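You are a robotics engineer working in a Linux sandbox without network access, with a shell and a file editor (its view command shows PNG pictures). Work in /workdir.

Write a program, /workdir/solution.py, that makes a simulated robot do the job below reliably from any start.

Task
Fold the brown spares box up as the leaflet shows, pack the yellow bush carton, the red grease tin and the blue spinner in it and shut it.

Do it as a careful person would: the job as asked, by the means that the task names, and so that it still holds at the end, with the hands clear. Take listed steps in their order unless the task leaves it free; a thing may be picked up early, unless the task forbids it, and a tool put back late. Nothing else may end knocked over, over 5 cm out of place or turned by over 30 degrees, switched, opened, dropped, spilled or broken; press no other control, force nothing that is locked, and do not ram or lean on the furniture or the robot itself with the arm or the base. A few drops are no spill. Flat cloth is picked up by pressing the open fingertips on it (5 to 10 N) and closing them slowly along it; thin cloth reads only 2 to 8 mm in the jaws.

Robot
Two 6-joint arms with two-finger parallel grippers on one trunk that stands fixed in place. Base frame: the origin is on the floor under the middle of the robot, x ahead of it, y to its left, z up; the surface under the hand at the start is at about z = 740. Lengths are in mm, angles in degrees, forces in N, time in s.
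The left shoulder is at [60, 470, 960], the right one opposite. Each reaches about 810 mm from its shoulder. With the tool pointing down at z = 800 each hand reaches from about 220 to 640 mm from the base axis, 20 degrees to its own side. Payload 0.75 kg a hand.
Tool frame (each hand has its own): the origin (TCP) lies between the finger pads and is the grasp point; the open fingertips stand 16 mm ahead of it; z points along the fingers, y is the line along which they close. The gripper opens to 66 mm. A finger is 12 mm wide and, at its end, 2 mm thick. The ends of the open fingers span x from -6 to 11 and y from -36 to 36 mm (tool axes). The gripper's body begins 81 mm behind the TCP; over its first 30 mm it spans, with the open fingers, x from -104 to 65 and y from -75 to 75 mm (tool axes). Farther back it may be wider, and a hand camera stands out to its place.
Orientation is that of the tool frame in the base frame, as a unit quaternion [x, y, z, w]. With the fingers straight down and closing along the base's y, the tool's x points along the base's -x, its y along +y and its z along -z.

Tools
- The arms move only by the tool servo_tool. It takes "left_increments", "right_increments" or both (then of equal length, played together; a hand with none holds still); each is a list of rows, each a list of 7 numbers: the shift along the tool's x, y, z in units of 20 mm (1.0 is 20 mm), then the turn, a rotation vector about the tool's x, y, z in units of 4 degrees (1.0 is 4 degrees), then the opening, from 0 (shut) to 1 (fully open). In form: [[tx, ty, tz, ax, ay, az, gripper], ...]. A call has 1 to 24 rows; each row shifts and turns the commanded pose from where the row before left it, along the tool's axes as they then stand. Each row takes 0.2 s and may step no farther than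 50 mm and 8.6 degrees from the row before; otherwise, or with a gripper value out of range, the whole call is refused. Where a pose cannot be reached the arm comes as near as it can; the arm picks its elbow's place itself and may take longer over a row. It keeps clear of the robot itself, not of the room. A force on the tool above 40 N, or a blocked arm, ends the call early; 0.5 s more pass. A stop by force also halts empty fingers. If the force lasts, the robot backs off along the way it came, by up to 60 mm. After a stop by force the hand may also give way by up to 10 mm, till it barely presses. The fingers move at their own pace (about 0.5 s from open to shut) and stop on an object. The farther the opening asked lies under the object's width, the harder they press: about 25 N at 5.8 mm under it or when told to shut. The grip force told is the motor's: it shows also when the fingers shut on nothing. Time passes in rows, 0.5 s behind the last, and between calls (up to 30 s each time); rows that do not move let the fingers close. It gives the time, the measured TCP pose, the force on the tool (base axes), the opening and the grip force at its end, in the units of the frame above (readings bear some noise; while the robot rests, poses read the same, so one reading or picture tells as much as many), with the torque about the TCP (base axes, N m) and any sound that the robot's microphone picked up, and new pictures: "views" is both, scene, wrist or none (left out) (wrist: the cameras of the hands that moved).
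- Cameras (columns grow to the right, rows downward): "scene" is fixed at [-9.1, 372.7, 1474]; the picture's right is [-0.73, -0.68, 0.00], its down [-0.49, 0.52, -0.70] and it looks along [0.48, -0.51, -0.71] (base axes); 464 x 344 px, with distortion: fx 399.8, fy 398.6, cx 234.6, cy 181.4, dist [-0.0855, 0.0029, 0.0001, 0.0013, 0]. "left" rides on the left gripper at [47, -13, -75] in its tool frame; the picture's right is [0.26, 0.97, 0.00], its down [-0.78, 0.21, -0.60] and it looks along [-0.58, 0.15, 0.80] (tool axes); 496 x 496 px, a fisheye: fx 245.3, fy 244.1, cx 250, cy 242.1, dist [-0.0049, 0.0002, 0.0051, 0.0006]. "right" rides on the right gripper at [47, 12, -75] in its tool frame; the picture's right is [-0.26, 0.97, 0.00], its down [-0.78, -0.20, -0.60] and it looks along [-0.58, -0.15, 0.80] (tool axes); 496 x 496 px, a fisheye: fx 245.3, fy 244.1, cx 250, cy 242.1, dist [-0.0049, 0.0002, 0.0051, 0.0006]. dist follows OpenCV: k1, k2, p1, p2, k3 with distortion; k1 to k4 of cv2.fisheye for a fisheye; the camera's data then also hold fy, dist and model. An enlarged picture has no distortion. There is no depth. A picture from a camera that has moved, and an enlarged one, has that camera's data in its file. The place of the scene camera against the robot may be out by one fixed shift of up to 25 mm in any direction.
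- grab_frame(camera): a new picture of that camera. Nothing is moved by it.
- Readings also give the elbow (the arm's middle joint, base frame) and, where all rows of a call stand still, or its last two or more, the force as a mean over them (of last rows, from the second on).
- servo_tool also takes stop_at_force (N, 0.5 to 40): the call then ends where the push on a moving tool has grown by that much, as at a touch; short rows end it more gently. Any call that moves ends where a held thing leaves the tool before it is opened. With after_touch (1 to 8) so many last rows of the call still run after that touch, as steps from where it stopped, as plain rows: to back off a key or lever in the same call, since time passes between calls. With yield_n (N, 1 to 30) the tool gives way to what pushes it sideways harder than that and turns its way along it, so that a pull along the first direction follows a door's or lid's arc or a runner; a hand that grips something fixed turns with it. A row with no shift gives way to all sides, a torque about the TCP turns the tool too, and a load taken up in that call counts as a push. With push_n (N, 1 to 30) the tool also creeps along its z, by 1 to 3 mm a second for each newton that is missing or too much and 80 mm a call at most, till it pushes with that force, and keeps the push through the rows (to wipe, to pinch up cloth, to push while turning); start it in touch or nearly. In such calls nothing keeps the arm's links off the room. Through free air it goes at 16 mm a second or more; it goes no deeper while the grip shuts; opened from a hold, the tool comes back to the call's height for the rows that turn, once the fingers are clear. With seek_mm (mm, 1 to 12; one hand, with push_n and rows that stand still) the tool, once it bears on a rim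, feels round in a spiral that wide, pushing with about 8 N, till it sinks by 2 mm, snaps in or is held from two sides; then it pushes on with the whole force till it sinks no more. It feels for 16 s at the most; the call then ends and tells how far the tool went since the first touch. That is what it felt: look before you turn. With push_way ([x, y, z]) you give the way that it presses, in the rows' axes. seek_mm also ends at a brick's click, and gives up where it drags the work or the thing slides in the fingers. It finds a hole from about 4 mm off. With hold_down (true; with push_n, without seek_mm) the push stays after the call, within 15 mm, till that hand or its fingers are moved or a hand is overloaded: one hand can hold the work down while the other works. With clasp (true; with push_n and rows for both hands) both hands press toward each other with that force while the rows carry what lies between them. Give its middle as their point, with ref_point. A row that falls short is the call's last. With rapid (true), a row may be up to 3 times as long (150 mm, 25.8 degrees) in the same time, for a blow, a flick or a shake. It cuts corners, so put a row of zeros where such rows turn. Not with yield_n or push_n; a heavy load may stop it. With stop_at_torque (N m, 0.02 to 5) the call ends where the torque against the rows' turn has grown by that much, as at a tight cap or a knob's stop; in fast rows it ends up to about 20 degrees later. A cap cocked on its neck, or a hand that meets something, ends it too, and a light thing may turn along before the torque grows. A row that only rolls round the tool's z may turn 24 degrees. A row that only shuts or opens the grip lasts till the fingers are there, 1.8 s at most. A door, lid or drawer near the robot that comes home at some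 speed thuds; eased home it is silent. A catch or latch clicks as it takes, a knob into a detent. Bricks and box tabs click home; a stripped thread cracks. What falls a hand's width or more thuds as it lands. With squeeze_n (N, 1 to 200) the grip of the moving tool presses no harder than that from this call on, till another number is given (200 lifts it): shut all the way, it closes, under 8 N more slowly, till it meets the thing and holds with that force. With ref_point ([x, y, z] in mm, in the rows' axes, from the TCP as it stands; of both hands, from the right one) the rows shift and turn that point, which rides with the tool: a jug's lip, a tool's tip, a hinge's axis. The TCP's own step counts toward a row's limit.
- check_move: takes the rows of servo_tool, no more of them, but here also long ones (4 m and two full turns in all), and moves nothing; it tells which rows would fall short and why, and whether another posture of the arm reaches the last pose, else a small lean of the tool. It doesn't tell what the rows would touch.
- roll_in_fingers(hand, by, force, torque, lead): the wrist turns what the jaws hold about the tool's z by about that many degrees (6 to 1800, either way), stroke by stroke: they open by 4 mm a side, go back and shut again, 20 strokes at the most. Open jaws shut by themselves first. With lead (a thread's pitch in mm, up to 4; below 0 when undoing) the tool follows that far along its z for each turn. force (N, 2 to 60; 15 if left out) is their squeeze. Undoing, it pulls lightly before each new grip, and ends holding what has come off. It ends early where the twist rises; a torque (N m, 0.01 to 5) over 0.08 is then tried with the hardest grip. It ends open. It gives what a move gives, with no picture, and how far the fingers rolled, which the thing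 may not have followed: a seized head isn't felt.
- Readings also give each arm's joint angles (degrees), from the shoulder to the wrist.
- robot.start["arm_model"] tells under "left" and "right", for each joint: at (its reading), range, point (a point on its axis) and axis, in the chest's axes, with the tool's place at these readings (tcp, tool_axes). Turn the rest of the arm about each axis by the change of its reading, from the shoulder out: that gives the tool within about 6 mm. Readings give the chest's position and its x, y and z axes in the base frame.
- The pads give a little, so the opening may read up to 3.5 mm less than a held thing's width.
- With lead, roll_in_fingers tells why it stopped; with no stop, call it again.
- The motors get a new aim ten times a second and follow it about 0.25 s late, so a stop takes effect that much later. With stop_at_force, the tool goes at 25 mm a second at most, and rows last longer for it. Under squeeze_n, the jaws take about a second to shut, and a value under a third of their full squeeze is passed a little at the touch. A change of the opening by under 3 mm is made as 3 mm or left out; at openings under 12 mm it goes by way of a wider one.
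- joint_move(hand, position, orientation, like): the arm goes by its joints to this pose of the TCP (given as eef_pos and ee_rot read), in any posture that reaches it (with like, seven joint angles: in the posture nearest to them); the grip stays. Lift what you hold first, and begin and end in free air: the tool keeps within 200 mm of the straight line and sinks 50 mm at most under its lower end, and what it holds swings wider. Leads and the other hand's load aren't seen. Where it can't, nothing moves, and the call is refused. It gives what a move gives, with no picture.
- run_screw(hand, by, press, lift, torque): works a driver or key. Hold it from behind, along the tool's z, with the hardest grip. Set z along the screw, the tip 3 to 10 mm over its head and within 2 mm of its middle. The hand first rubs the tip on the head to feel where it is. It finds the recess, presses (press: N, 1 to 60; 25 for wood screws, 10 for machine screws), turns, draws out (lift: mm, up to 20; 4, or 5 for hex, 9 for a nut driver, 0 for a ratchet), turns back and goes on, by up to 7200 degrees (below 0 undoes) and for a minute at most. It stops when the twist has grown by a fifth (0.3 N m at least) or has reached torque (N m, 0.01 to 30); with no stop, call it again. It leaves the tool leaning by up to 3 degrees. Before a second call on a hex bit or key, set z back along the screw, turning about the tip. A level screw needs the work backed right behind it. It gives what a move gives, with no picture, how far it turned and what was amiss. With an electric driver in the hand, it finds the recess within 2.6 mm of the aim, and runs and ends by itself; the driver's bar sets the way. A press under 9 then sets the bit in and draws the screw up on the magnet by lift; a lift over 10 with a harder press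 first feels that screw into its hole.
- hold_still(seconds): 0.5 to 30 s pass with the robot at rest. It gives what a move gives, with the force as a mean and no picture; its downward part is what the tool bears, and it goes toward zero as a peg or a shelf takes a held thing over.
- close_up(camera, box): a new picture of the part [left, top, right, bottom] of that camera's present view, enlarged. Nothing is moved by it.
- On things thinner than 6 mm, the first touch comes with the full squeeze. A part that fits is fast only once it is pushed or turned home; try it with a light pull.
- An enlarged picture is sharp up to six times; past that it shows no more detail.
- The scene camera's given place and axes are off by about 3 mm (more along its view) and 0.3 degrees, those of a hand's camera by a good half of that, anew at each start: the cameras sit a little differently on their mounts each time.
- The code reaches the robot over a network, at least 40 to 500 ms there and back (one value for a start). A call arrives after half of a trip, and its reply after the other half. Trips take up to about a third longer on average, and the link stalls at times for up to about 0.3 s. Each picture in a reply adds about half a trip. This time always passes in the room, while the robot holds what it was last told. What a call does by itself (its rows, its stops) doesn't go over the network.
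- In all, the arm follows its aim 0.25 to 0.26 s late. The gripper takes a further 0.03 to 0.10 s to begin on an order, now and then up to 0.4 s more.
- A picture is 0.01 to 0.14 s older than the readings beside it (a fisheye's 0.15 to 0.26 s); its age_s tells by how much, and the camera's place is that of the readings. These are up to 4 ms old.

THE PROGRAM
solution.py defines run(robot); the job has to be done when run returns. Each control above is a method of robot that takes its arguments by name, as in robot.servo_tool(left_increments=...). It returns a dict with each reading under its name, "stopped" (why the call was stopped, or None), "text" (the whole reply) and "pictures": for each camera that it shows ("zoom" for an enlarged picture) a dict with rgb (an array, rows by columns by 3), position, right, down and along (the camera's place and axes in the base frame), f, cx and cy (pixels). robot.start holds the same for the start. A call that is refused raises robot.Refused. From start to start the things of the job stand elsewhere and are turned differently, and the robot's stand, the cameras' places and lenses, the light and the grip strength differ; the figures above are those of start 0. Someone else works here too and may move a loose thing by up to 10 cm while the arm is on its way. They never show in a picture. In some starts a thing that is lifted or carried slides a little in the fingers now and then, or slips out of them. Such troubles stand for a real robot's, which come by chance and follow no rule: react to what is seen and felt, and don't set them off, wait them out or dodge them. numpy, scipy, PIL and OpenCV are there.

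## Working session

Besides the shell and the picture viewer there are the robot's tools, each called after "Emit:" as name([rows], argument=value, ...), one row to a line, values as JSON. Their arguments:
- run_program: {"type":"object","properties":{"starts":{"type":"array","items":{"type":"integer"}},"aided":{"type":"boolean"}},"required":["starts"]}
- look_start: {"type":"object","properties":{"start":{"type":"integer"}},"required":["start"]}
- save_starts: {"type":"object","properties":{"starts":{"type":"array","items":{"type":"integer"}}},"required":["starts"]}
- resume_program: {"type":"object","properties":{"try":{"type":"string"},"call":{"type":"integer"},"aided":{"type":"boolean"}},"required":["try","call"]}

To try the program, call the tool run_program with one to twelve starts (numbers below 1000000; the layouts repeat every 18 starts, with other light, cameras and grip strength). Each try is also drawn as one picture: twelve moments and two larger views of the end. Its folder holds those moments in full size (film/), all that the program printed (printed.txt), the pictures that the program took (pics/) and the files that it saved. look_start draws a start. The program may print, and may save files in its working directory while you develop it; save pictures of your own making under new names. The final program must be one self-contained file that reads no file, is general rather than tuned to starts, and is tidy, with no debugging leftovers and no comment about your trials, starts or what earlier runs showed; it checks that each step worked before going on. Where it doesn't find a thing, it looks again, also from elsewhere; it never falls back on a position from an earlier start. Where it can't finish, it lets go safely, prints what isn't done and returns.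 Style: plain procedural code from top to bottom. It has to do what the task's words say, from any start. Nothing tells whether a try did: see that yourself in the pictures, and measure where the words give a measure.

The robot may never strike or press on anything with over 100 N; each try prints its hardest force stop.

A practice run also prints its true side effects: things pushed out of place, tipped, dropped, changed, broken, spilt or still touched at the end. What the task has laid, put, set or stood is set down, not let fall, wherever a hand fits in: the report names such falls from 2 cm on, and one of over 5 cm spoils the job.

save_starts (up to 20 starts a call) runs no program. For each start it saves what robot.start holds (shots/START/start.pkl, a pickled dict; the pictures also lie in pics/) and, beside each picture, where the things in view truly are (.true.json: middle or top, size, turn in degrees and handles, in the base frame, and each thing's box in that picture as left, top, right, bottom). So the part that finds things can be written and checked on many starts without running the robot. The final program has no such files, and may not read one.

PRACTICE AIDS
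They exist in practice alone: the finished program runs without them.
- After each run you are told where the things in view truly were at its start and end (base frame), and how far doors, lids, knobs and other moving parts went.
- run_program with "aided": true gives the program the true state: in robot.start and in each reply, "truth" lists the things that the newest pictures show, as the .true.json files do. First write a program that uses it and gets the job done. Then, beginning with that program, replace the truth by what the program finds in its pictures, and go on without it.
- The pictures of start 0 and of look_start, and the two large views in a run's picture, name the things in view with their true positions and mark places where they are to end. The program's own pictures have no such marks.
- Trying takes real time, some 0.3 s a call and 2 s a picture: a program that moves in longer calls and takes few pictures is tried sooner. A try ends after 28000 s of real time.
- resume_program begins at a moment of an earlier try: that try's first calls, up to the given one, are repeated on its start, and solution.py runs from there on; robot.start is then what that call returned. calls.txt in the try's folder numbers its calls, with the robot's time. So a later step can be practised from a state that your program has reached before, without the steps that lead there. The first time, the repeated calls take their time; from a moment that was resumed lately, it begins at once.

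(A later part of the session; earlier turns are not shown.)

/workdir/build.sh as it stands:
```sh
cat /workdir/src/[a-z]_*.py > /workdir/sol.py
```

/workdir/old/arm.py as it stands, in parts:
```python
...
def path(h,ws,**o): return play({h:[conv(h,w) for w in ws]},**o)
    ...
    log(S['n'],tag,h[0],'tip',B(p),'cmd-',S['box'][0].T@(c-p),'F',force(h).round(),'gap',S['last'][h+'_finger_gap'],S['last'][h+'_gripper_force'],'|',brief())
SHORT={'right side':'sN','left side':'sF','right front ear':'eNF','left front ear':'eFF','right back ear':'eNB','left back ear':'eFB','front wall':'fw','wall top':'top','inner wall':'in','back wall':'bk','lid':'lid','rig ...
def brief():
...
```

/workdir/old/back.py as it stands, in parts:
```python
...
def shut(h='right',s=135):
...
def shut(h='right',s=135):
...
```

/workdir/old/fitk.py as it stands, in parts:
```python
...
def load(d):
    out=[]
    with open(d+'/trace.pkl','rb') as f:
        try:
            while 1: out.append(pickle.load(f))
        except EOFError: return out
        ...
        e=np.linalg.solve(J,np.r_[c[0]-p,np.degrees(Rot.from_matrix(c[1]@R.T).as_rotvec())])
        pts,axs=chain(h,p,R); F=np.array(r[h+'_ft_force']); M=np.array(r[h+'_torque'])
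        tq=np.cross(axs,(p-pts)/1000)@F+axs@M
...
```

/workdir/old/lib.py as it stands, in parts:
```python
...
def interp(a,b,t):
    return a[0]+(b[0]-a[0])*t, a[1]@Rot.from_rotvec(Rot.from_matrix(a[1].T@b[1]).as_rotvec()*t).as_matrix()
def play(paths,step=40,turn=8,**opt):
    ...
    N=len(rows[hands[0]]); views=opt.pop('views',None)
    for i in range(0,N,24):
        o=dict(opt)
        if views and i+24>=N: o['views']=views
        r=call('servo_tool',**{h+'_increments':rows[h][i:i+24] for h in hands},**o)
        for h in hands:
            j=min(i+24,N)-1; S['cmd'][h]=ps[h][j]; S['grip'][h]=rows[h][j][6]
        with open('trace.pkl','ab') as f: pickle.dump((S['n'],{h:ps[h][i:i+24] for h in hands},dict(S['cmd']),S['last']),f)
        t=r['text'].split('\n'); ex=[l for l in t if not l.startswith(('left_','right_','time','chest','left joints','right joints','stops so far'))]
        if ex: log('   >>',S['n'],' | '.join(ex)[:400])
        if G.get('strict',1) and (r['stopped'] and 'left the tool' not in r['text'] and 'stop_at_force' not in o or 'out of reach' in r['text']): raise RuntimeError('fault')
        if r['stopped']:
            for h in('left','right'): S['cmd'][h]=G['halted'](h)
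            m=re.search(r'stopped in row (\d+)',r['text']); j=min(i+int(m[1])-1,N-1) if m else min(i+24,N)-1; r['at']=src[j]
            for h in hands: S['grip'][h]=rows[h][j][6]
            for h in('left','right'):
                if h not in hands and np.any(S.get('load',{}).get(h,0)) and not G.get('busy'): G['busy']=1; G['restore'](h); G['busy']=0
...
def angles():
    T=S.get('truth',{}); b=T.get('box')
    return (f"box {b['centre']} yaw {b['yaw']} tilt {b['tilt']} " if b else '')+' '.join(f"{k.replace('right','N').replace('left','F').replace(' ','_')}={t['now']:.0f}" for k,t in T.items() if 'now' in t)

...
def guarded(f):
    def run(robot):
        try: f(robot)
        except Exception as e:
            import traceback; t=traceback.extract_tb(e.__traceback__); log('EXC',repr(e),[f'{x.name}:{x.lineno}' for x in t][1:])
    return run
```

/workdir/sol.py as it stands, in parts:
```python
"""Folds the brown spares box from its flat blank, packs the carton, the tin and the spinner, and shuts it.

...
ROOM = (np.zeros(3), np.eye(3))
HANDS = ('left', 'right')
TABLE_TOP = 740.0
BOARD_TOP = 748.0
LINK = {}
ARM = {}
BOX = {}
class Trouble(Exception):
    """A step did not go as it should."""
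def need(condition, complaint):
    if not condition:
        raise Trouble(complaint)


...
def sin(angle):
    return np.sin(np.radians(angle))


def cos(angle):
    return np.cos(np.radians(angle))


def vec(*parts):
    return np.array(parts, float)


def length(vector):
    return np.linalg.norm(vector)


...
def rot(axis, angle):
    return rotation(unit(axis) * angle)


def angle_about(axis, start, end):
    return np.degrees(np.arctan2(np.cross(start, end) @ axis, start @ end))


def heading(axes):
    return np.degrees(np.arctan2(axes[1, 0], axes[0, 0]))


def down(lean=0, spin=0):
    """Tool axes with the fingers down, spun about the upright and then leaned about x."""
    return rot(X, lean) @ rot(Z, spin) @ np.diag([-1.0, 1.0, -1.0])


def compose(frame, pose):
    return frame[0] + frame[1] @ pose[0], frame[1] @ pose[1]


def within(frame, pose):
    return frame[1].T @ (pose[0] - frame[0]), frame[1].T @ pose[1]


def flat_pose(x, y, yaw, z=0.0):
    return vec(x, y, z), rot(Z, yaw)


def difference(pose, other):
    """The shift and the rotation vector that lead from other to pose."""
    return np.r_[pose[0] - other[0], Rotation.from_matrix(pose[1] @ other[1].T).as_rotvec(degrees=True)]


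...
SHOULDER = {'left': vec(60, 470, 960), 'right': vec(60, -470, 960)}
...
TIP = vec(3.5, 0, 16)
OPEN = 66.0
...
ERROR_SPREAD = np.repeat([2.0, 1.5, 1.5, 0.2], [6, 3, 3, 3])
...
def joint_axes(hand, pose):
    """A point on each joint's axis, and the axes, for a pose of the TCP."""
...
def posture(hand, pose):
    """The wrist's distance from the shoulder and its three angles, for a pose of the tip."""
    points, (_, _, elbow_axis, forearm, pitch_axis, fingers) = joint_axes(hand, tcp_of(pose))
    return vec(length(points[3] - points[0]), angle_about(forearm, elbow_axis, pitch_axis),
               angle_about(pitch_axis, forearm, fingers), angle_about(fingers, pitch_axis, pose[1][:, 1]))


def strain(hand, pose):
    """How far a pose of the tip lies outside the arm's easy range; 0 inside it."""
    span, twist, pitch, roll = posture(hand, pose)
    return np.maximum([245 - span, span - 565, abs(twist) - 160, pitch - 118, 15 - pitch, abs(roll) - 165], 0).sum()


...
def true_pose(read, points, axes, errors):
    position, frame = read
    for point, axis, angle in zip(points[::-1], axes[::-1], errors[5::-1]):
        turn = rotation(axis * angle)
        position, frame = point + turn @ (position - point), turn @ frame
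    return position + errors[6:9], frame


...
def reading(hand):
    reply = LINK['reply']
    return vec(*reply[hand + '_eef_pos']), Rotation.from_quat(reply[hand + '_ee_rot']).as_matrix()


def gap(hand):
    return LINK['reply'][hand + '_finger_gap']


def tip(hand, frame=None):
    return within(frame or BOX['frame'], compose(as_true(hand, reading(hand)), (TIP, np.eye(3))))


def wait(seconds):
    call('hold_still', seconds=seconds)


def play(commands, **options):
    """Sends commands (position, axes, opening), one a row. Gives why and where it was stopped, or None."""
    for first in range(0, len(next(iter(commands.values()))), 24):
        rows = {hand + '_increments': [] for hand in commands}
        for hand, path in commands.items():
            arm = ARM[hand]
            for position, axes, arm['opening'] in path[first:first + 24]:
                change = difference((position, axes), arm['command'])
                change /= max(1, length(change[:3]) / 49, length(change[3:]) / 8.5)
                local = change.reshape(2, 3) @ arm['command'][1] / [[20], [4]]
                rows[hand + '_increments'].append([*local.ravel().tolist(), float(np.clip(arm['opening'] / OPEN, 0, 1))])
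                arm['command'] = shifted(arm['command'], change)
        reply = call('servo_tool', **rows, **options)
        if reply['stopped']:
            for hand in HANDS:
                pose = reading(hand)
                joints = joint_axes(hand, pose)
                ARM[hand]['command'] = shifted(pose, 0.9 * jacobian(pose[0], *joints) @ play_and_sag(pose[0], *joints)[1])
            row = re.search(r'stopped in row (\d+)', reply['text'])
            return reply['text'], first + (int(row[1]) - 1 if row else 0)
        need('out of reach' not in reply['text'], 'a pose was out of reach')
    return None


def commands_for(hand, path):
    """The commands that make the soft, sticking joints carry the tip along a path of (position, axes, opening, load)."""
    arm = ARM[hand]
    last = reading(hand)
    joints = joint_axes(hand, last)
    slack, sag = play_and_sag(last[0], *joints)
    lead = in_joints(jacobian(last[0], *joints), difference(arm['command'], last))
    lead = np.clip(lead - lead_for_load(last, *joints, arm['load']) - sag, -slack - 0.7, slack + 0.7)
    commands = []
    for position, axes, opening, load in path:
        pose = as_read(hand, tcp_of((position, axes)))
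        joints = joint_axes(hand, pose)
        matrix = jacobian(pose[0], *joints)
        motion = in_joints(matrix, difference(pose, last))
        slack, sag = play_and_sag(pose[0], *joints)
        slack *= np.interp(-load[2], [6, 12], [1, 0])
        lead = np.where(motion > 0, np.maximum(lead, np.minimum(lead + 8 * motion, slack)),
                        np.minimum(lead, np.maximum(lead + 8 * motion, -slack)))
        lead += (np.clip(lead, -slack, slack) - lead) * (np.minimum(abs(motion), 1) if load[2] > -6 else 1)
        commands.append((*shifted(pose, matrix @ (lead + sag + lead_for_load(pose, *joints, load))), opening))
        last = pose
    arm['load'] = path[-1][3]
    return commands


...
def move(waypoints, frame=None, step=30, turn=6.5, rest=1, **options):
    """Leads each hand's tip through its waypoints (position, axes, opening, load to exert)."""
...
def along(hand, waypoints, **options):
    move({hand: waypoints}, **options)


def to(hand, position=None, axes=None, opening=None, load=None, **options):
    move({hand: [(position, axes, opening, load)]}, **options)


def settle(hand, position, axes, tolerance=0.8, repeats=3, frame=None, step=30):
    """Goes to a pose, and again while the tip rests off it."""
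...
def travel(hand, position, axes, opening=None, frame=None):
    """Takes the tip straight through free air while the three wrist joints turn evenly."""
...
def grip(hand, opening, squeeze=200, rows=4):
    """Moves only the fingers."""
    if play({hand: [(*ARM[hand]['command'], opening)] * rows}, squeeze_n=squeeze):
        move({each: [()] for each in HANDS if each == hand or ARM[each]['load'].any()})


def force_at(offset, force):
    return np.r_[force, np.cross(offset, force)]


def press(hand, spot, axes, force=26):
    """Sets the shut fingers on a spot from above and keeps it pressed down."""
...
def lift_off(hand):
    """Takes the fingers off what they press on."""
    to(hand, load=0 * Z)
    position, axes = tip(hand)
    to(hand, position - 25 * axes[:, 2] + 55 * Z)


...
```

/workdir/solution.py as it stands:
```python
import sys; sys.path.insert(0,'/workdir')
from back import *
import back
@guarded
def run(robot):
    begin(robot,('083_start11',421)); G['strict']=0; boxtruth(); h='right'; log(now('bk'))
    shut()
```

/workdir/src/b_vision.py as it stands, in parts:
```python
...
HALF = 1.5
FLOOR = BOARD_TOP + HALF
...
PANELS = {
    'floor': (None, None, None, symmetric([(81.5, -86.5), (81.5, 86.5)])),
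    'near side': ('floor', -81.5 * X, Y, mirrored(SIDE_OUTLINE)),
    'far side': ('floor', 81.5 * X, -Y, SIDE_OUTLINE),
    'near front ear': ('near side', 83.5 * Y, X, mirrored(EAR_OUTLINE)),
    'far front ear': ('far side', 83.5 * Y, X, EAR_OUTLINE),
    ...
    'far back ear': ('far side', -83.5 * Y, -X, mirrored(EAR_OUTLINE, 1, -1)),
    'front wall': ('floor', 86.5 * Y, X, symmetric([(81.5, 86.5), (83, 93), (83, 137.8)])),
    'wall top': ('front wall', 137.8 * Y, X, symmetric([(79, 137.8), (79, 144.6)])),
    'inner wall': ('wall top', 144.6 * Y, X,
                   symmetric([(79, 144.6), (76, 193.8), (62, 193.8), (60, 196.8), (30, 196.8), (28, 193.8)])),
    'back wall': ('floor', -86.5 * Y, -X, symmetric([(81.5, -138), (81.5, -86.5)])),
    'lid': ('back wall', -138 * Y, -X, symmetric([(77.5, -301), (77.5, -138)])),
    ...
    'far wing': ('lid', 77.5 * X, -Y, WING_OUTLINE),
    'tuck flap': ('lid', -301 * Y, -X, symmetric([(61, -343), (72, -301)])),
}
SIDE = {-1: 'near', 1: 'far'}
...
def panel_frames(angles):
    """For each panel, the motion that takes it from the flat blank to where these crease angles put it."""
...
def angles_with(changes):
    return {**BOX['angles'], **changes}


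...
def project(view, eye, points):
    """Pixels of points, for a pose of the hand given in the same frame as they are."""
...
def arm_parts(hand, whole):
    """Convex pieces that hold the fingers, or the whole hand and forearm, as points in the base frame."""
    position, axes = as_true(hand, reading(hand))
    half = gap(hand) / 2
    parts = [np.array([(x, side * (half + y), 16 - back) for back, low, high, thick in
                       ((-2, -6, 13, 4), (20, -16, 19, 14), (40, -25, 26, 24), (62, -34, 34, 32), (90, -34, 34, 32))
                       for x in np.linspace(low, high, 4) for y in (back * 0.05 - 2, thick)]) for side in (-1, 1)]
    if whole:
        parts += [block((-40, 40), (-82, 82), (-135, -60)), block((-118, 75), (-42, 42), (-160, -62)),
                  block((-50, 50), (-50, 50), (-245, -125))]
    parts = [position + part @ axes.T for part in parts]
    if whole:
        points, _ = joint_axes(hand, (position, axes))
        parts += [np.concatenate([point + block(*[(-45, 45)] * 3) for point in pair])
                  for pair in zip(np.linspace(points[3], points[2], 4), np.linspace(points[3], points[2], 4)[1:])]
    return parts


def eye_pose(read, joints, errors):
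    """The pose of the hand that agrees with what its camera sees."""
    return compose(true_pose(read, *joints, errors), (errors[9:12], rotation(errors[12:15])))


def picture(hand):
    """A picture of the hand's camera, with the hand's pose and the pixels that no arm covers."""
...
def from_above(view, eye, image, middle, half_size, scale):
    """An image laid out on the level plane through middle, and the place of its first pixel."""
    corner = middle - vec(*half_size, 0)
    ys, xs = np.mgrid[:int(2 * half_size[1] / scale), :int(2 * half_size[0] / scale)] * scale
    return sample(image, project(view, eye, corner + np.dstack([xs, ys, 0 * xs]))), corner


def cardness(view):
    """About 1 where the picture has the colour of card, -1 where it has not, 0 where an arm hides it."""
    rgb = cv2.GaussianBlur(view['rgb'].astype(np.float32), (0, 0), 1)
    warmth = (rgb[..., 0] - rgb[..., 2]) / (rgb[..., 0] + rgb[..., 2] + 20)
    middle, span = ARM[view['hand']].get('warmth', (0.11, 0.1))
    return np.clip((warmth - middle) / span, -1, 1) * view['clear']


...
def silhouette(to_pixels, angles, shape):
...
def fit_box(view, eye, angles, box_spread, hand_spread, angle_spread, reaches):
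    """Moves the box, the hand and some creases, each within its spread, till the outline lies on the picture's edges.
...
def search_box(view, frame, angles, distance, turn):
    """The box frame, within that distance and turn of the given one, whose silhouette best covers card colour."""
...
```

View /workdir/v.png

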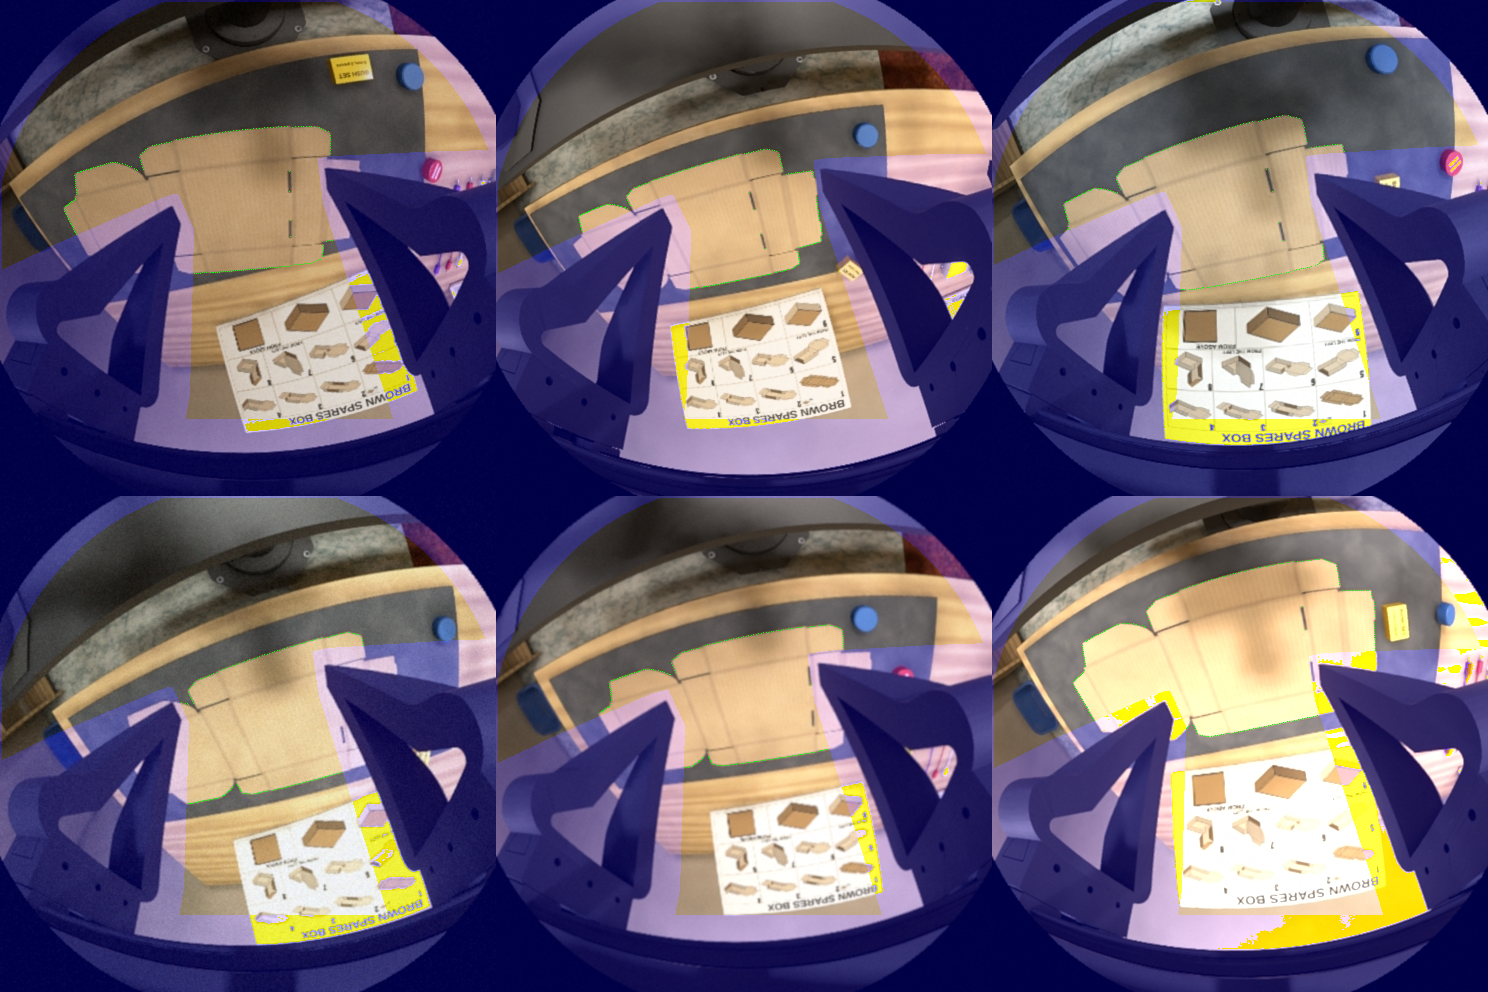

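```bash
cd /workdir
python3 - <<'EOF'
s=open('src/b_vision.py').read()
s=s.replace("((-2, -6, 13, 4), (20, -16, 19, 14), (40, -25, 26, 24), (62, -34, 34, 32), (90, -34, 34, 32))","((-1, -5, 12, 3), (40, -21, 18, 20), (62, -31, 23, 27), (90, -31, 27, 30))").replace("for y in (back * 0.05 - 2, thick)","for y in (back * 0.06 - 1, thick)")
open('src/b_vision.py','w').write(s)
EOF
cat > src/c_look.py <<'EOF'
LOOK_POSE = {'left': (vec(-10, 70, 150), down(-25)), 'right': (vec(-10, -50, 150), down(25)),
             'lid': (vec(-10, -250, 300), down(20))}
REST_POSE = {'left': (vec(320, 330, 1000), down()), 'right': (vec(330, -380, 1050), down())}


def rest(hand):
    travel(hand, *REST_POSE[hand], frame=ROOM)


def in_reach(hand, position, axes):
    """The nearest place toward the hand's resting place at which this pose of the box frame is easy to take."""
    goal = within(BOX['frame'], REST_POSE[hand])[0]
    for share in np.arange(0, 1, 0.04):
        place = position + (goal - position) * [share, share, 0]
        if strain(hand, compose(BOX['frame'], (place, axes))) == 0:
            break
    return place, axes


def measure(view, expected):
    return True


def look(hand, expected=None):
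    """Measures where the box is and how its creases stand; expected holds the angles of those just moved."""
    position, axes = LOOK_POSE['lid' if hand == 'right' and BOX['lid is up'] else hand]
    for offset in ((0, 0, 0), (25, 0, 50), (-25, 0, 100)):
        travel(hand, *in_reach(hand, position + offset, axes), OPEN)
        if measure(picture(hand), expected or {}):
            return
    raise Trouble('the box could not be made out')


def angle(name):
    return BOX['angles'][name]


# ---------------------------------------------------------------- learning the arms' errors from the flat blank

FIRST_SIGHTS = {
    'right': [((-20, -50, 170), down(10)), ((0, 0, 120), down(30, 90)), ((0, -20, 110), down(50)),
              ((-40, 0, 130), rot(Y, -30) @ down(0, 45)), ((-30, -50, 110), rot(Y, 25) @ down(0, -60))],
    'left': [((-20, 130, 200), down(-25)), ((0, 130, 140), down(-20, -90)), ((0, 130, 130), down(-50)),
             ((-30, 150, 150), rot(Y, -25) @ down(-15, -45)), ((-20, 150, 150), rot(Y, 20) @ down(-20, -45))]}
SECOND_SIGHTS = {
    'right': [LOOK_POSE['lid'], ((-20, -260, 110), down(45)), ((-70, -20, 100), down(8, -90)),
              ((0, -120, 120), rot(Y, 25) @ down(0, -45)), ((-50, -100, 120), rot(Y, -30) @ down(0, 45)),
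              ((50, -40, 110), down(22, 90)), ((0, -40, 90), down(45)), LOOK_POSE['right']],
    'left': [((0, 50, 90), down(-45)), ((30, 20, 110), down(-22, 90)), ((0, 130, 120), rot(Y, 20) @ down(0, 30)),
             ((0, 90, 100), down()), ((-50, 60, 110), down(-10, -90)),
             ((-30, 100, 120), rot(Y, -30) @ down(0, -45)), LOOK_POSE['left']]}
OVERVIEWS = [vec(400, -170, 1040), vec(450, -280, 1040), vec(360, -60, 1040)]
TOUCH_GIVE = 0.0
SIGHTS, TOUCHES, PLACES = [], [], []


def sight_blank(view, distance, turn):
    """The hand's pose against the flat blank by this picture, and the blank's rough place; None if it is not made out."""
    frame = search_box(view, BOX['frame'], BOX['angles'], distance, turn)
    _, eye, _, count, found = fit_box(view, within(frame, view['eye']), BOX['angles'], (0.01, 0.01), (30, 6), {},
                                      (24, 18, 12, 8, 6, 4, 3, 2, 2))
    if found < max(0.6 * count, 60):
        return None
    inside = silhouette(lambda points: project(view, eye, points), BOX['angles'], view['clear'].shape)
    ring = cv2.dilate(inside, np.ones((15, 15), np.uint8)) - cv2.dilate(inside, np.ones((5, 5), np.uint8))
    card, board = (np.median(view['rgb'][part * view['clear'] > 0], axis=0) for part in (inside, ring))
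    warm, cold = ((colour[0] - colour[2]) / (colour[0] + colour[2] + 20) for colour in (card, board))
    ARM[view['hand']].update(warmth=((warm + cold) / 2, (warm - cold) / 3), white=board / board.mean())
    return eye, frame


def find_blank():
    for position in OVERVIEWS:
        travel('right', position, down(), OPEN, ROOM)
        seen = sight_blank(picture('right'), 250, 40)
        if seen:
            BOX['frame'] = seen[1]
            return
    raise Trouble('the flat blank was not found')


def solve_errors():
    """Fits the errors of both arms and the blank's places to all sights and touches. Gives each sight's misfit."""
    def unpack(values):
        return dict(zip(HANDS, values[:2 * len(ERROR_SPREAD)].reshape(2, -1))), values[2 * len(ERROR_SPREAD):].reshape(-1, 3)

    def misfits(values):
        errors, places = unpack(values)
        return np.concatenate(
            [difference(eye_pose(read, joints, errors[hand]), compose(flat_pose(*places[place], FLOOR), eye)) * [1, 1, 1, 3, 3, 3] / 0.6
             for hand, read, joints, eye, place in SIGHTS] +
            [[(compose(true_pose(read, *joints, errors[hand]), (TIP, np.eye(3)))[0][2] - FLOOR - HALF + TOUCH_GIVE) / 0.3]
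             for hand, read, joints in TOUCHES] + [errors[hand] / ERROR_SPREAD for hand in HANDS])

    fit = least_squares(misfits, np.concatenate([ARM[hand]['errors'] for hand in HANDS] + PLACES), loss='soft_l1', f_scale=2, max_nfev=8)
    errors, PLACES[:] = unpack(fit.x)
    for hand in HANDS:
        ARM[hand]['errors'] = errors[hand]
    BOX['frame'] = flat_pose(*PLACES[-1], FLOOR)
    return np.sqrt((fit.fun[:6 * len(SIGHTS)].reshape(-1, 6) ** 2).mean(1))


def calibrate(sights):
    """Shows the blank to both hands from several sides and fits the arms' errors to what they see."""
    earlier = len(SIGHTS)
    PLACES.append(vec(*BOX['frame'][0][:2], heading(BOX['frame'][1])))
    try:
        for hand, poses in sights.items():
            for position, axes in poses:
                travel(hand, *in_reach(hand, vec(*position), axes), OPEN)
                view = picture(hand)
                seen = sight_blank(view, 70, 15)
                if seen:
                    SIGHTS.append((hand, view['read'], joint_axes(hand, view['read']), seen[0], len(PLACES) - 1))
            rest(hand)
            need(sum(sight[0] == hand for sight in SIGHTS[earlier:]) >= 3, 'a hand did not make out the blank')
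        need(np.sort(solve_errors()[earlier:])[-2] < 5, 'the sights of the blank do not agree')
    except Trouble:
        del SIGHTS[earlier:], PLACES[-1]
        raise


def feel_height(hand, spots):
    """Presses on the flat blank, to learn how low the fingertips truly are."""
    spot = min((vec(*spot, HALF) for spot in spots), key=lambda spot: strain(hand, compose(BOX['frame'], (spot, down()))))
    press(hand, spot, down(), 14)
    TOUCHES.append((hand, reading(hand), joint_axes(hand, reading(hand))))
    lift_off(hand)
    rest(hand)
    solve_errors()


def get_bearings():
    rest('left')
    find_blank()
    calibrate(FIRST_SIGHTS)
    feel_height('right', [(0, -30), (0, -200), (0, 50)])
    BOX['goal'] = complex(min(390, BOX['frame'][0][0] + 20), 0)


EOF
cat > src/d_things.py <<'EOF'
# ---------------------------------------------------------------- the three things

# hue range, least saturation, length and width, squeeze, place in the box
THINGS = {
    'blue spinner': ((195, 245), 0.28, (42, 42), 16, (28, -5)),
    'red grease tin': ((-20, 16), 0.35, (44, 44), 18, (-25, -40)),
    'yellow bush carton': ((43, 70), 0.42, (56, 36), 8, (-28, 22)),
}
THING_HEIGHT = 20.0
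SURVEYS = [(vec(420, 150, 1000), down()), (vec(490, 170, 1000), rot(Y, -20) @ down()), (vec(330, 380, 1000), down()),
           (vec(350, 50, 1000), down(-20)), (vec(470, 380, 1000), rot(Y, -15) @ down())]
PARKING = [(320, 350), (320, 430), (320, 510), (320, 590), (400, 350), (400, 430), (400, 510)]
PACKING_LEAN = -16
SEEN, PARKED, PACKED = {}, {}, set()


def spot_thing(view, name, middle, half_size):
    """The place and the heading of the length of a thing in that part of the room, or None."""
    (low, high), least, size = THINGS[name][:3]
    white = ARM[view['hand']]['white'].astype(np.float32)
    rgb, corner = from_above(view, view['eye'], cv2.GaussianBlur(view['rgb'] / white / 255, (0, 0), 0.8), middle, half_size, 1)
    clear, _ = from_above(view, view['eye'], view['clear'], middle, half_size, 1)
    hue, saturation, value = cv2.split(cv2.cvtColor(rgb, cv2.COLOR_RGB2HSV))
    mask = np.uint8(((hue - low) % 360 < high - low) & (saturation > least) & (value > 0.12) & (clear > 0.5))
    mask = cv2.morphologyEx(mask, cv2.MORPH_CLOSE, np.ones((5, 5), np.uint8))
    solid = np.zeros_like(mask)
    cv2.drawContours(solid, cv2.findContours(mask, cv2.RETR_EXTERNAL, cv2.CHAIN_APPROX_SIMPLE)[0], -1, 1, -1)
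    solid = cv2.morphologyEx(solid, cv2.MORPH_OPEN, cv2.getStructuringElement(cv2.MORPH_ELLIPSE, (11, 11)))
    found = []
    for contour in cv2.findContours(solid, cv2.RETR_EXTERNAL, cv2.CHAIN_APPROX_NONE)[0]:
        centre, sides, turn = cv2.minAreaRect(contour)
        excess = vec(max(sides), min(sides)) - size
        if excess.min() > -9 and excess.max() < 24 and cv2.contourArea(contour) > 0.6 * sides[0] * sides[1]:
            found.append((length(excess - 4), corner + vec(*centre, 0), turn + 90 * (sides[1] > sides[0])))
    return min(found, key=lambda each: each[0])[1:] if found else None


def survey(names):
    """Looks over the table till each of these things has been seen."""
    missing = set(names)
    for position, axes in SURVEYS:
        travel('left', position, axes, OPEN, ROOM)
        view = picture('left')
        for name in THINGS:
            seen = spot_thing(view, name, vec(450, 200, BOARD_TOP + 8), vec(280, 450))
            if seen:
                SEEN[name] = seen
                missing.discard(name)
        if not missing:
            return
    raise Trouble('the ' + ' and the '.join(missing) + ' could not be found')


def hand_axes(turn, lean):
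    """Tool axes that close level, across the heading turn, and lean about the line of closing."""
    return rot(Z, turn) @ rot(Y, lean) @ down()


def choose_grasp(name, goal, goal_turns, leans):
    """The easiest tool axes for taking a thing and for setting it down at goal, and the width taken; or None."""
    place, lengthwise = SEEN[name]
    long, wide = THINGS[name][2]
    ways = [(turn, wide, 0, 10 * abs(cos(turn))) for turn in range(-180, 180, 30)] if long == wide else \
        [(lengthwise + turn, long if turn % 180 else wide, turn % 180, 40 * bool(turn % 180)) for turn in (0, 90, 180, 270)]
    options = []
    for turn, width, extra_turn, cost in ways:
        fingers = [place + side * reach * rot(Z, turn) @ Y for side in (-1, 1) for reach in (OPEN / 2, OPEN / 2 + 9)]
        room = min([length((finger - SEEN[other][0])[:2]) - THINGS[other][2][0] / 2
                    for finger in fingers for other in SEEN if other != name] + [99])
        for lean in leans:
            taking = hand_axes(turn, lean)
            if strain('left', (place, taking)) < 10:
                for goal_turn in goal_turns:
                    setting = hand_axes(goal_turn + extra_turn, lean)
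                    if strain('left', (goal, setting)) < 10:
                        total = cost + abs(lean) + 5 * max(16 - room, 0) + 3 * strain('left', (place, taking)) + \
                            3 * strain('left', (goal, setting)) + abs(posture('left', (place, taking))[3]) / 20 + \
                            abs(posture('left', (goal, setting))[3]) / 20
                        options.append((total, taking, setting, width))
    return min(options, key=lambda option: option[0])[1:] if options else None


def grasp_point(place, axes, ground):
    """Where the tip goes to hold a thing that stands at place on ground of that height."""
    height = ground + 5 + 5 * abs(axes[2, 0])
    return vec(*place[:2], height) - axes[:, 2] * [1, 1, 0] * (height - ground - THING_HEIGHT / 2) / -axes[2, 2]


def hover(name, axes):
    """Looks at a thing from just above. Tells whether it is where it was thought to be."""
    place, lengthwise = SEEN[name]
    travel('left', place - 65 * axes[:, 2], axes, OPEN, ROOM)
    seen = spot_thing(picture('left'), name, place, vec(90, 90))
    if seen is None:
        survey([name])
        return False
    SEEN[name] = seen
    long, wide = THINGS[name][2]
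    return length(seen[0] - place) < 10 and (long == wide or abs(sin(seen[1] - lengthwise)) < 0.12)


def take(name, goal, goal_turns, leans):
    """Grips a thing and lifts it a little. Gives the tool axes for setting it down at goal, or None if there are none."""
    for _ in range(5):
        grasp = choose_grasp(name, goal, goal_turns, leans)
        if grasp is None:
            return None
        if hover(name, grasp[0]):
            break
    else:
        raise Trouble('the ' + name + ' was not seen steadily')
    axes, setting, width = choose_grasp(name, goal, goal_turns, leans) or grasp
    high, low = (grasp_point(SEEN[name][0], axes, ground) for ground in (BOARD_TOP, TABLE_TOP))
    settle('left', high + 28 * Z, axes, 1.5, frame=ROOM)
    for position in (high + 7 * Z, high):
        settle('left', position, axes, 2, 1, ROOM, 7)
        need(tip('left', ROOM)[0][2] < position[2] + 4.5, 'the fingers came down on top of the ' + name)
    to('left', low - Z, axes, frame=ROOM, step=4)
    if tip('left', ROOM)[0][2] > low[2] + 1.5:
        to('left', high, axes, frame=ROOM)
    grip('left', 0, THINGS[name][3], 7)
    need(abs(gap('left') - width) < 7, 'the ' + name + ' is not in the fingers')
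    ARM['left']['carries'] = name
    to('left', vec(*high[:2], high[2] + 30), axes, frame=ROOM, step=12)
    return setting


def carry(position, axes):
    width = gap('left')
    travel('left', position, axes, frame=ROOM)
    need(gap('left') > width - 8, 'a thing slipped out of the fingers')


def set_down(position, axes):
    settle('left', position + 7 * Z, axes, 1.2, 2, ROOM, 12)
    need(gap('left') > 25, 'a thing slipped out of the fingers')
    to('left', position - Z, axes, frame=ROOM, step=3)
    ARM['left']['carries'] = None
    grip('left', gap('left') + 9)
    to('left', position + 25 * Z, axes, frame=ROOM, step=12)
    to('left', position + 25 * Z - 45 * axes[:, 2], axes, frame=ROOM)


def free_place():
    """A bare spot of the table beside the work."""
    travel('left', *SURVEYS[2], OPEN, ROOM)
    view = picture('left')
    colour = cardness(view)
    places = [vec(*spot, TABLE_TOP) for spot in PARKING]
    places = [place for place in places if all(length((place - seen[0])[:2]) > 65 for seen in SEEN.values())]
    return max(places, key=lambda place: min((from_above(view, view['eye'], colour, place, vec(40, 35), 2)[0] > -0.3).mean(), 0.97))


def park(name):
    """Sets a thing aside, clear of the folding."""
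    place = free_place()
    axes = take(name, place, (-90, 90), range(-45, 46, 5))
    need(axes is not None, 'the ' + name + ' is out of reach')
    position = grasp_point(place, axes, TABLE_TOP)
    carry(position + 38 * Z, axes)
    set_down(position, axes)
    SEEN[name] = place + THING_HEIGHT / 2 * Z, 90
    hover(name, axes)
    need(length((SEEN[name][0] - place)[:2]) < 25, 'the ' + name + ' is not where it was set down')
    PARKED[name] = place


def clear_the_board():
    survey(THINGS)
    for name in sorted(THINGS, key=lambda name: -SEEN[name][0][1]):
        if name not in PARKED or length((SEEN[name][0] - PARKED[name])[:2]) > 25:
            park(name)
    rest('left')


def is_inside(name):
    place, _ = within(BOX['frame'], (SEEN[name][0], np.eye(3)))
    long, wide = THINGS[name][2]
    turn = SEEN[name][1] - heading(BOX['frame'][1])
    extent = vec(long, long) if long == wide else abs(vec(cos(turn), sin(turn))) * long + abs(vec(sin(turn), cos(turn))) * wide
    return (abs(place[:2] - [0, -2]) + extent / 2).max() < 70


def pack(name):
    place = compose(BOX['frame'], (vec(*THINGS[name][4], HALF), np.eye(3)))[0]
    turns = [heading(BOX['frame'][1]) - 90]
    axes = take(name, place, turns, [PACKING_LEAN])
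    if axes is None:
        park(name)
        axes = take(name, place, turns, [PACKING_LEAN])
    need(axes is not None, 'the ' + name + ' is out of reach')
    position = grasp_point(place, axes, place[2])
    before = compose(BOX['frame'], (vec(THINGS[name][4][0], 150, 0), np.eye(3)))[0]
    carry(vec(*before[:2], position[2] + 27), axes)
    carry(vec(*before[:2], position[2] + 62), axes)
    carry(position + 62 * Z, axes)
    set_down(position, axes)
    SEEN[name] = place + THING_HEIGHT / 2 * Z, heading(BOX['frame'][1]) + 90


def check_contents():
    """Looks into the box. Gives the things that do not lie well inside it."""
    look('left')
    view = picture('left')
    outside = []
    for name in THINGS:
        seen = spot_thing(view, name, BOX['frame'][0] + (HALF + THING_HEIGHT / 2) * Z, vec(100, 100))
        if seen:
            SEEN[name] = seen
        if not (seen and is_inside(name)):
            outside.append(name)
    return outside


def pack_things():
    lift_off('left')
    rest('right')
    for _ in range(5):
        outside = check_contents()
        if not outside:
            return
        travel('left', vec(-30, 200, 120), down(-16, -60))
        pack(outside[0])
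    raise Trouble('not all things lie in the box')


# ---------------------------------------------------------------- bringing the blank within reach of both hands

# points of the blank's edge that can be pushed, with their inward directions, as complex numbers
PUSH_POINTS = [(-343j, 1j)] + [(complex(side * u, v), -side) for side in (-1, 1)
                               for u, v in ((120, -235), (130.8, -120), (132.3, -70), (132.3, -20), (132.3, 40))]


def slid(place, turn, point, push):
    """The place and the turn (complex numbers) of the blank after a point of its edge has been pushed along."""
    for _ in range(8):
        lever = turn * (point + 75j)
        contact = place + turn * point + push / 8
        turn = turn * np.exp(1j * (np.conj(lever) * push / 8).imag / (155 ** 2 + abs(lever) ** 2))
        place = contact - turn * point
    return place, turn


def push_blank(point, inward, push):
    """Pushes a point of the edge with one open finger, while the other stays above the blank."""
    point, inward, push = (vec(each.real, each.imag, 0) for each in (point, inward, push))
    options = []
    for turn in (-90, 90):
        for lean in range(-40, 41, 4):
            axes = rot(np.cross(inward, Z), 5) @ hand_axes(angle_about(Z, X, inward) + turn, lean)
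            start = point + OPEN / 2 * axes[:, 1] * np.sign(axes[:, 1] @ inward) + (6 * sin(abs(lean)) - 0.4) * Z
            poses = [compose(BOX['frame'], (position, axes)) for position in (start, start + push)]
            options.append((abs(lean) + sum(3 * strain('right', pose) + abs(posture('right', pose)[3]) / 20 for pose in poses), start, axes))
    _, start, axes = min(options, key=lambda option: option[0])
    travel('right', start - 14 * inward + 50 * Z, axes, OPEN)
    settle('right', start - 14 * inward + 4 * Z, axes, 1.2)
    along('right', [(start - 12 * inward, axes), (start - 3 * inward, axes)], step=3)
    for share in np.linspace(0, 1, int(length(push) / 25) + 2)[1:]:
        to('right', start + push * share, axes, step=4)
    along('right', [(start + push - 6 * inward + 4 * Z, axes), (start + push - 8 * inward + 60 * Z, axes)])


def square_blank():
    def distance(place, turn):
        off = place - BOX['goal']
        return off.real ** 2 + (off.imag * (0.4 if off.imag < 0 else 1)) ** 2 + (300 * np.angle(turn)) ** 2

    for _ in range(10):
        look('right')
        place, turn = complex(*BOX['frame'][0][:2]), np.exp(1j * np.radians(heading(BOX['frame'][1])))
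        off = place - BOX['goal']
        if abs(off.real) < 9 and -12 < off.imag < 40 and abs(heading(BOX['frame'][1])) < 2.5:
            return
        pushes = [(point, inward, inward * way * np.exp(1j * np.radians(slant)))
                  for point, inward in PUSH_POINTS for slant in range(-24, 25, 4) for way in range(8, 141, 6)]
        push_blank(*min(pushes, key=lambda push: distance(*slid(place, turn, push[0], turn * push[2]))))
    raise Trouble('the blank did not come to its place')


def place_blank():
    square_blank()
    calibrate(SECOND_SIGHTS)
    feel_height('right', [(0, -30)])
    feel_height('left', [(0, 70)])


EOF
cat > src/e_fold.py <<'EOF'
# ---------------------------------------------------------------- folding

SIDE_HEIGHT = 50.8
# A crease that was held for some seconds springs back to this share of its angle.
SET = 0.596


def on_panel(name, point, fingers, closing, changes):
    """A pose of the tip, given on the flat blank, as that panel carries it."""
    axes = np.column_stack([np.cross(closing, fingers), closing, fingers])
    return compose(panel_frames(angles_with(changes))[name], (vec(*point, 0), axes))


def crack_side(root, outward, axes):
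    """Starts a side's crease: one fingertip bears on the floor while the other pinches the side's edge and lifts it."""
    hinge, inset = np.cross(outward, Z), 11

    def pose(lean, opening):
        return pivot + rot(hinge, lean) @ outward * opening / 2, rot(hinge, lean) @ axes

    def closing_line():
        closing = tip('right')[1][:, 1]
        return closing * np.sign(closing @ outward)

    pivot = root - inset * outward + (HALF + 5 * abs(axes[2, 0])) * Z
    bearing = force_at(-outward * OPEN / 2, -26 * Z)
    position, tilted = pose(-1.7, OPEN)
    travel('right', position + 70 * Z, tilted, OPEN)
    settle('right', position + 4 * Z, tilted, repeats=4)
    along('right', [(position, tilted), (position, tilted, None, 0.3 * bearing), (position, tilted, None, bearing)], step=2)
    for _ in range(4):
        excess = -closing_line()[2] * OPEN - 1.9
        if abs(excess) < 0.45:
            break
        tilted = rot(hinge, 0.8 * np.degrees(excess / OPEN)) @ tilted
        to('right', position, tilted)
    pinch = SIDE_HEIGHT + inset - 0.5
    pivot = tip('right')[0] - closing_line() * OPEN / 2
    position = pose(-1.7, pinch)[0]
    to('right', position, tilted, 0, bearing + force_at(0 * Z, -3.2 * outward), squeeze_n=10, rest=4)
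    if abs(gap('right') - pinch) < 6:
        pinch = gap('right')
        pivot, inset = tip('right')[0] - closing_line() * pinch / 2, pinch - SIDE_HEIGHT + 0.5
        for lean in range(2, 35, 4):
            ease, turn = np.interp(lean, [14, 24], [1, 0.8]), rot(hinge, lean)
            position, tilted = pose(lean, inset * cos(lean) + np.sqrt(SIDE_HEIGHT ** 2 - (inset * sin(lean + 2)) ** 2) - 0.5)
            lifting = force_at(turn @ outward * OPEN / 2, turn @ (np.interp(lean, [-2, 12, 25], [0, 6, 3]) * Z - 4 * ease * outward))
            to('right', position, tilted, 0, bearing * ease + lifting, rest=0)
            if gap('right') < SIDE_HEIGHT - 1:
                break
    position = position + closing_line() * ((OPEN - pinch) / 2 + 1)
    ARM['right']['opening'] = OPEN
    along('right', [(position, tilted, OPEN, 0.3 * bearing), (position + 3 * Z, tilted, OPEN, 0 * Z),
                    (position - 20 * tilted[:, 2] + 10 * Z, tilted), (position + 60 * Z, axes)], squeeze_n=200)


def sweep_side(root, outward, axes, start, end, lean, dwell):
    """Gets one open finger under a raised side's edge and sweeps the side over."""
    hinge, opening = np.cross(outward, Z), 60
    depth = min(11, SIDE_HEIGHT * sin(start) - 3)

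    def pose(fold):
        turn = rot(hinge, fold)
        pad = turn @ outward * SIDE_HEIGHT - depth * (rot(hinge, -lean - 5) @ Z if fold < 85 - lean else turn @ outward)
        return (root + pad - HALF * turn @ Z - rot(hinge, -lean) @ outward * opening / 2 + 6 * abs(axes[2, 0]) * Z,
                rot(hinge, -lean) @ axes, opening)

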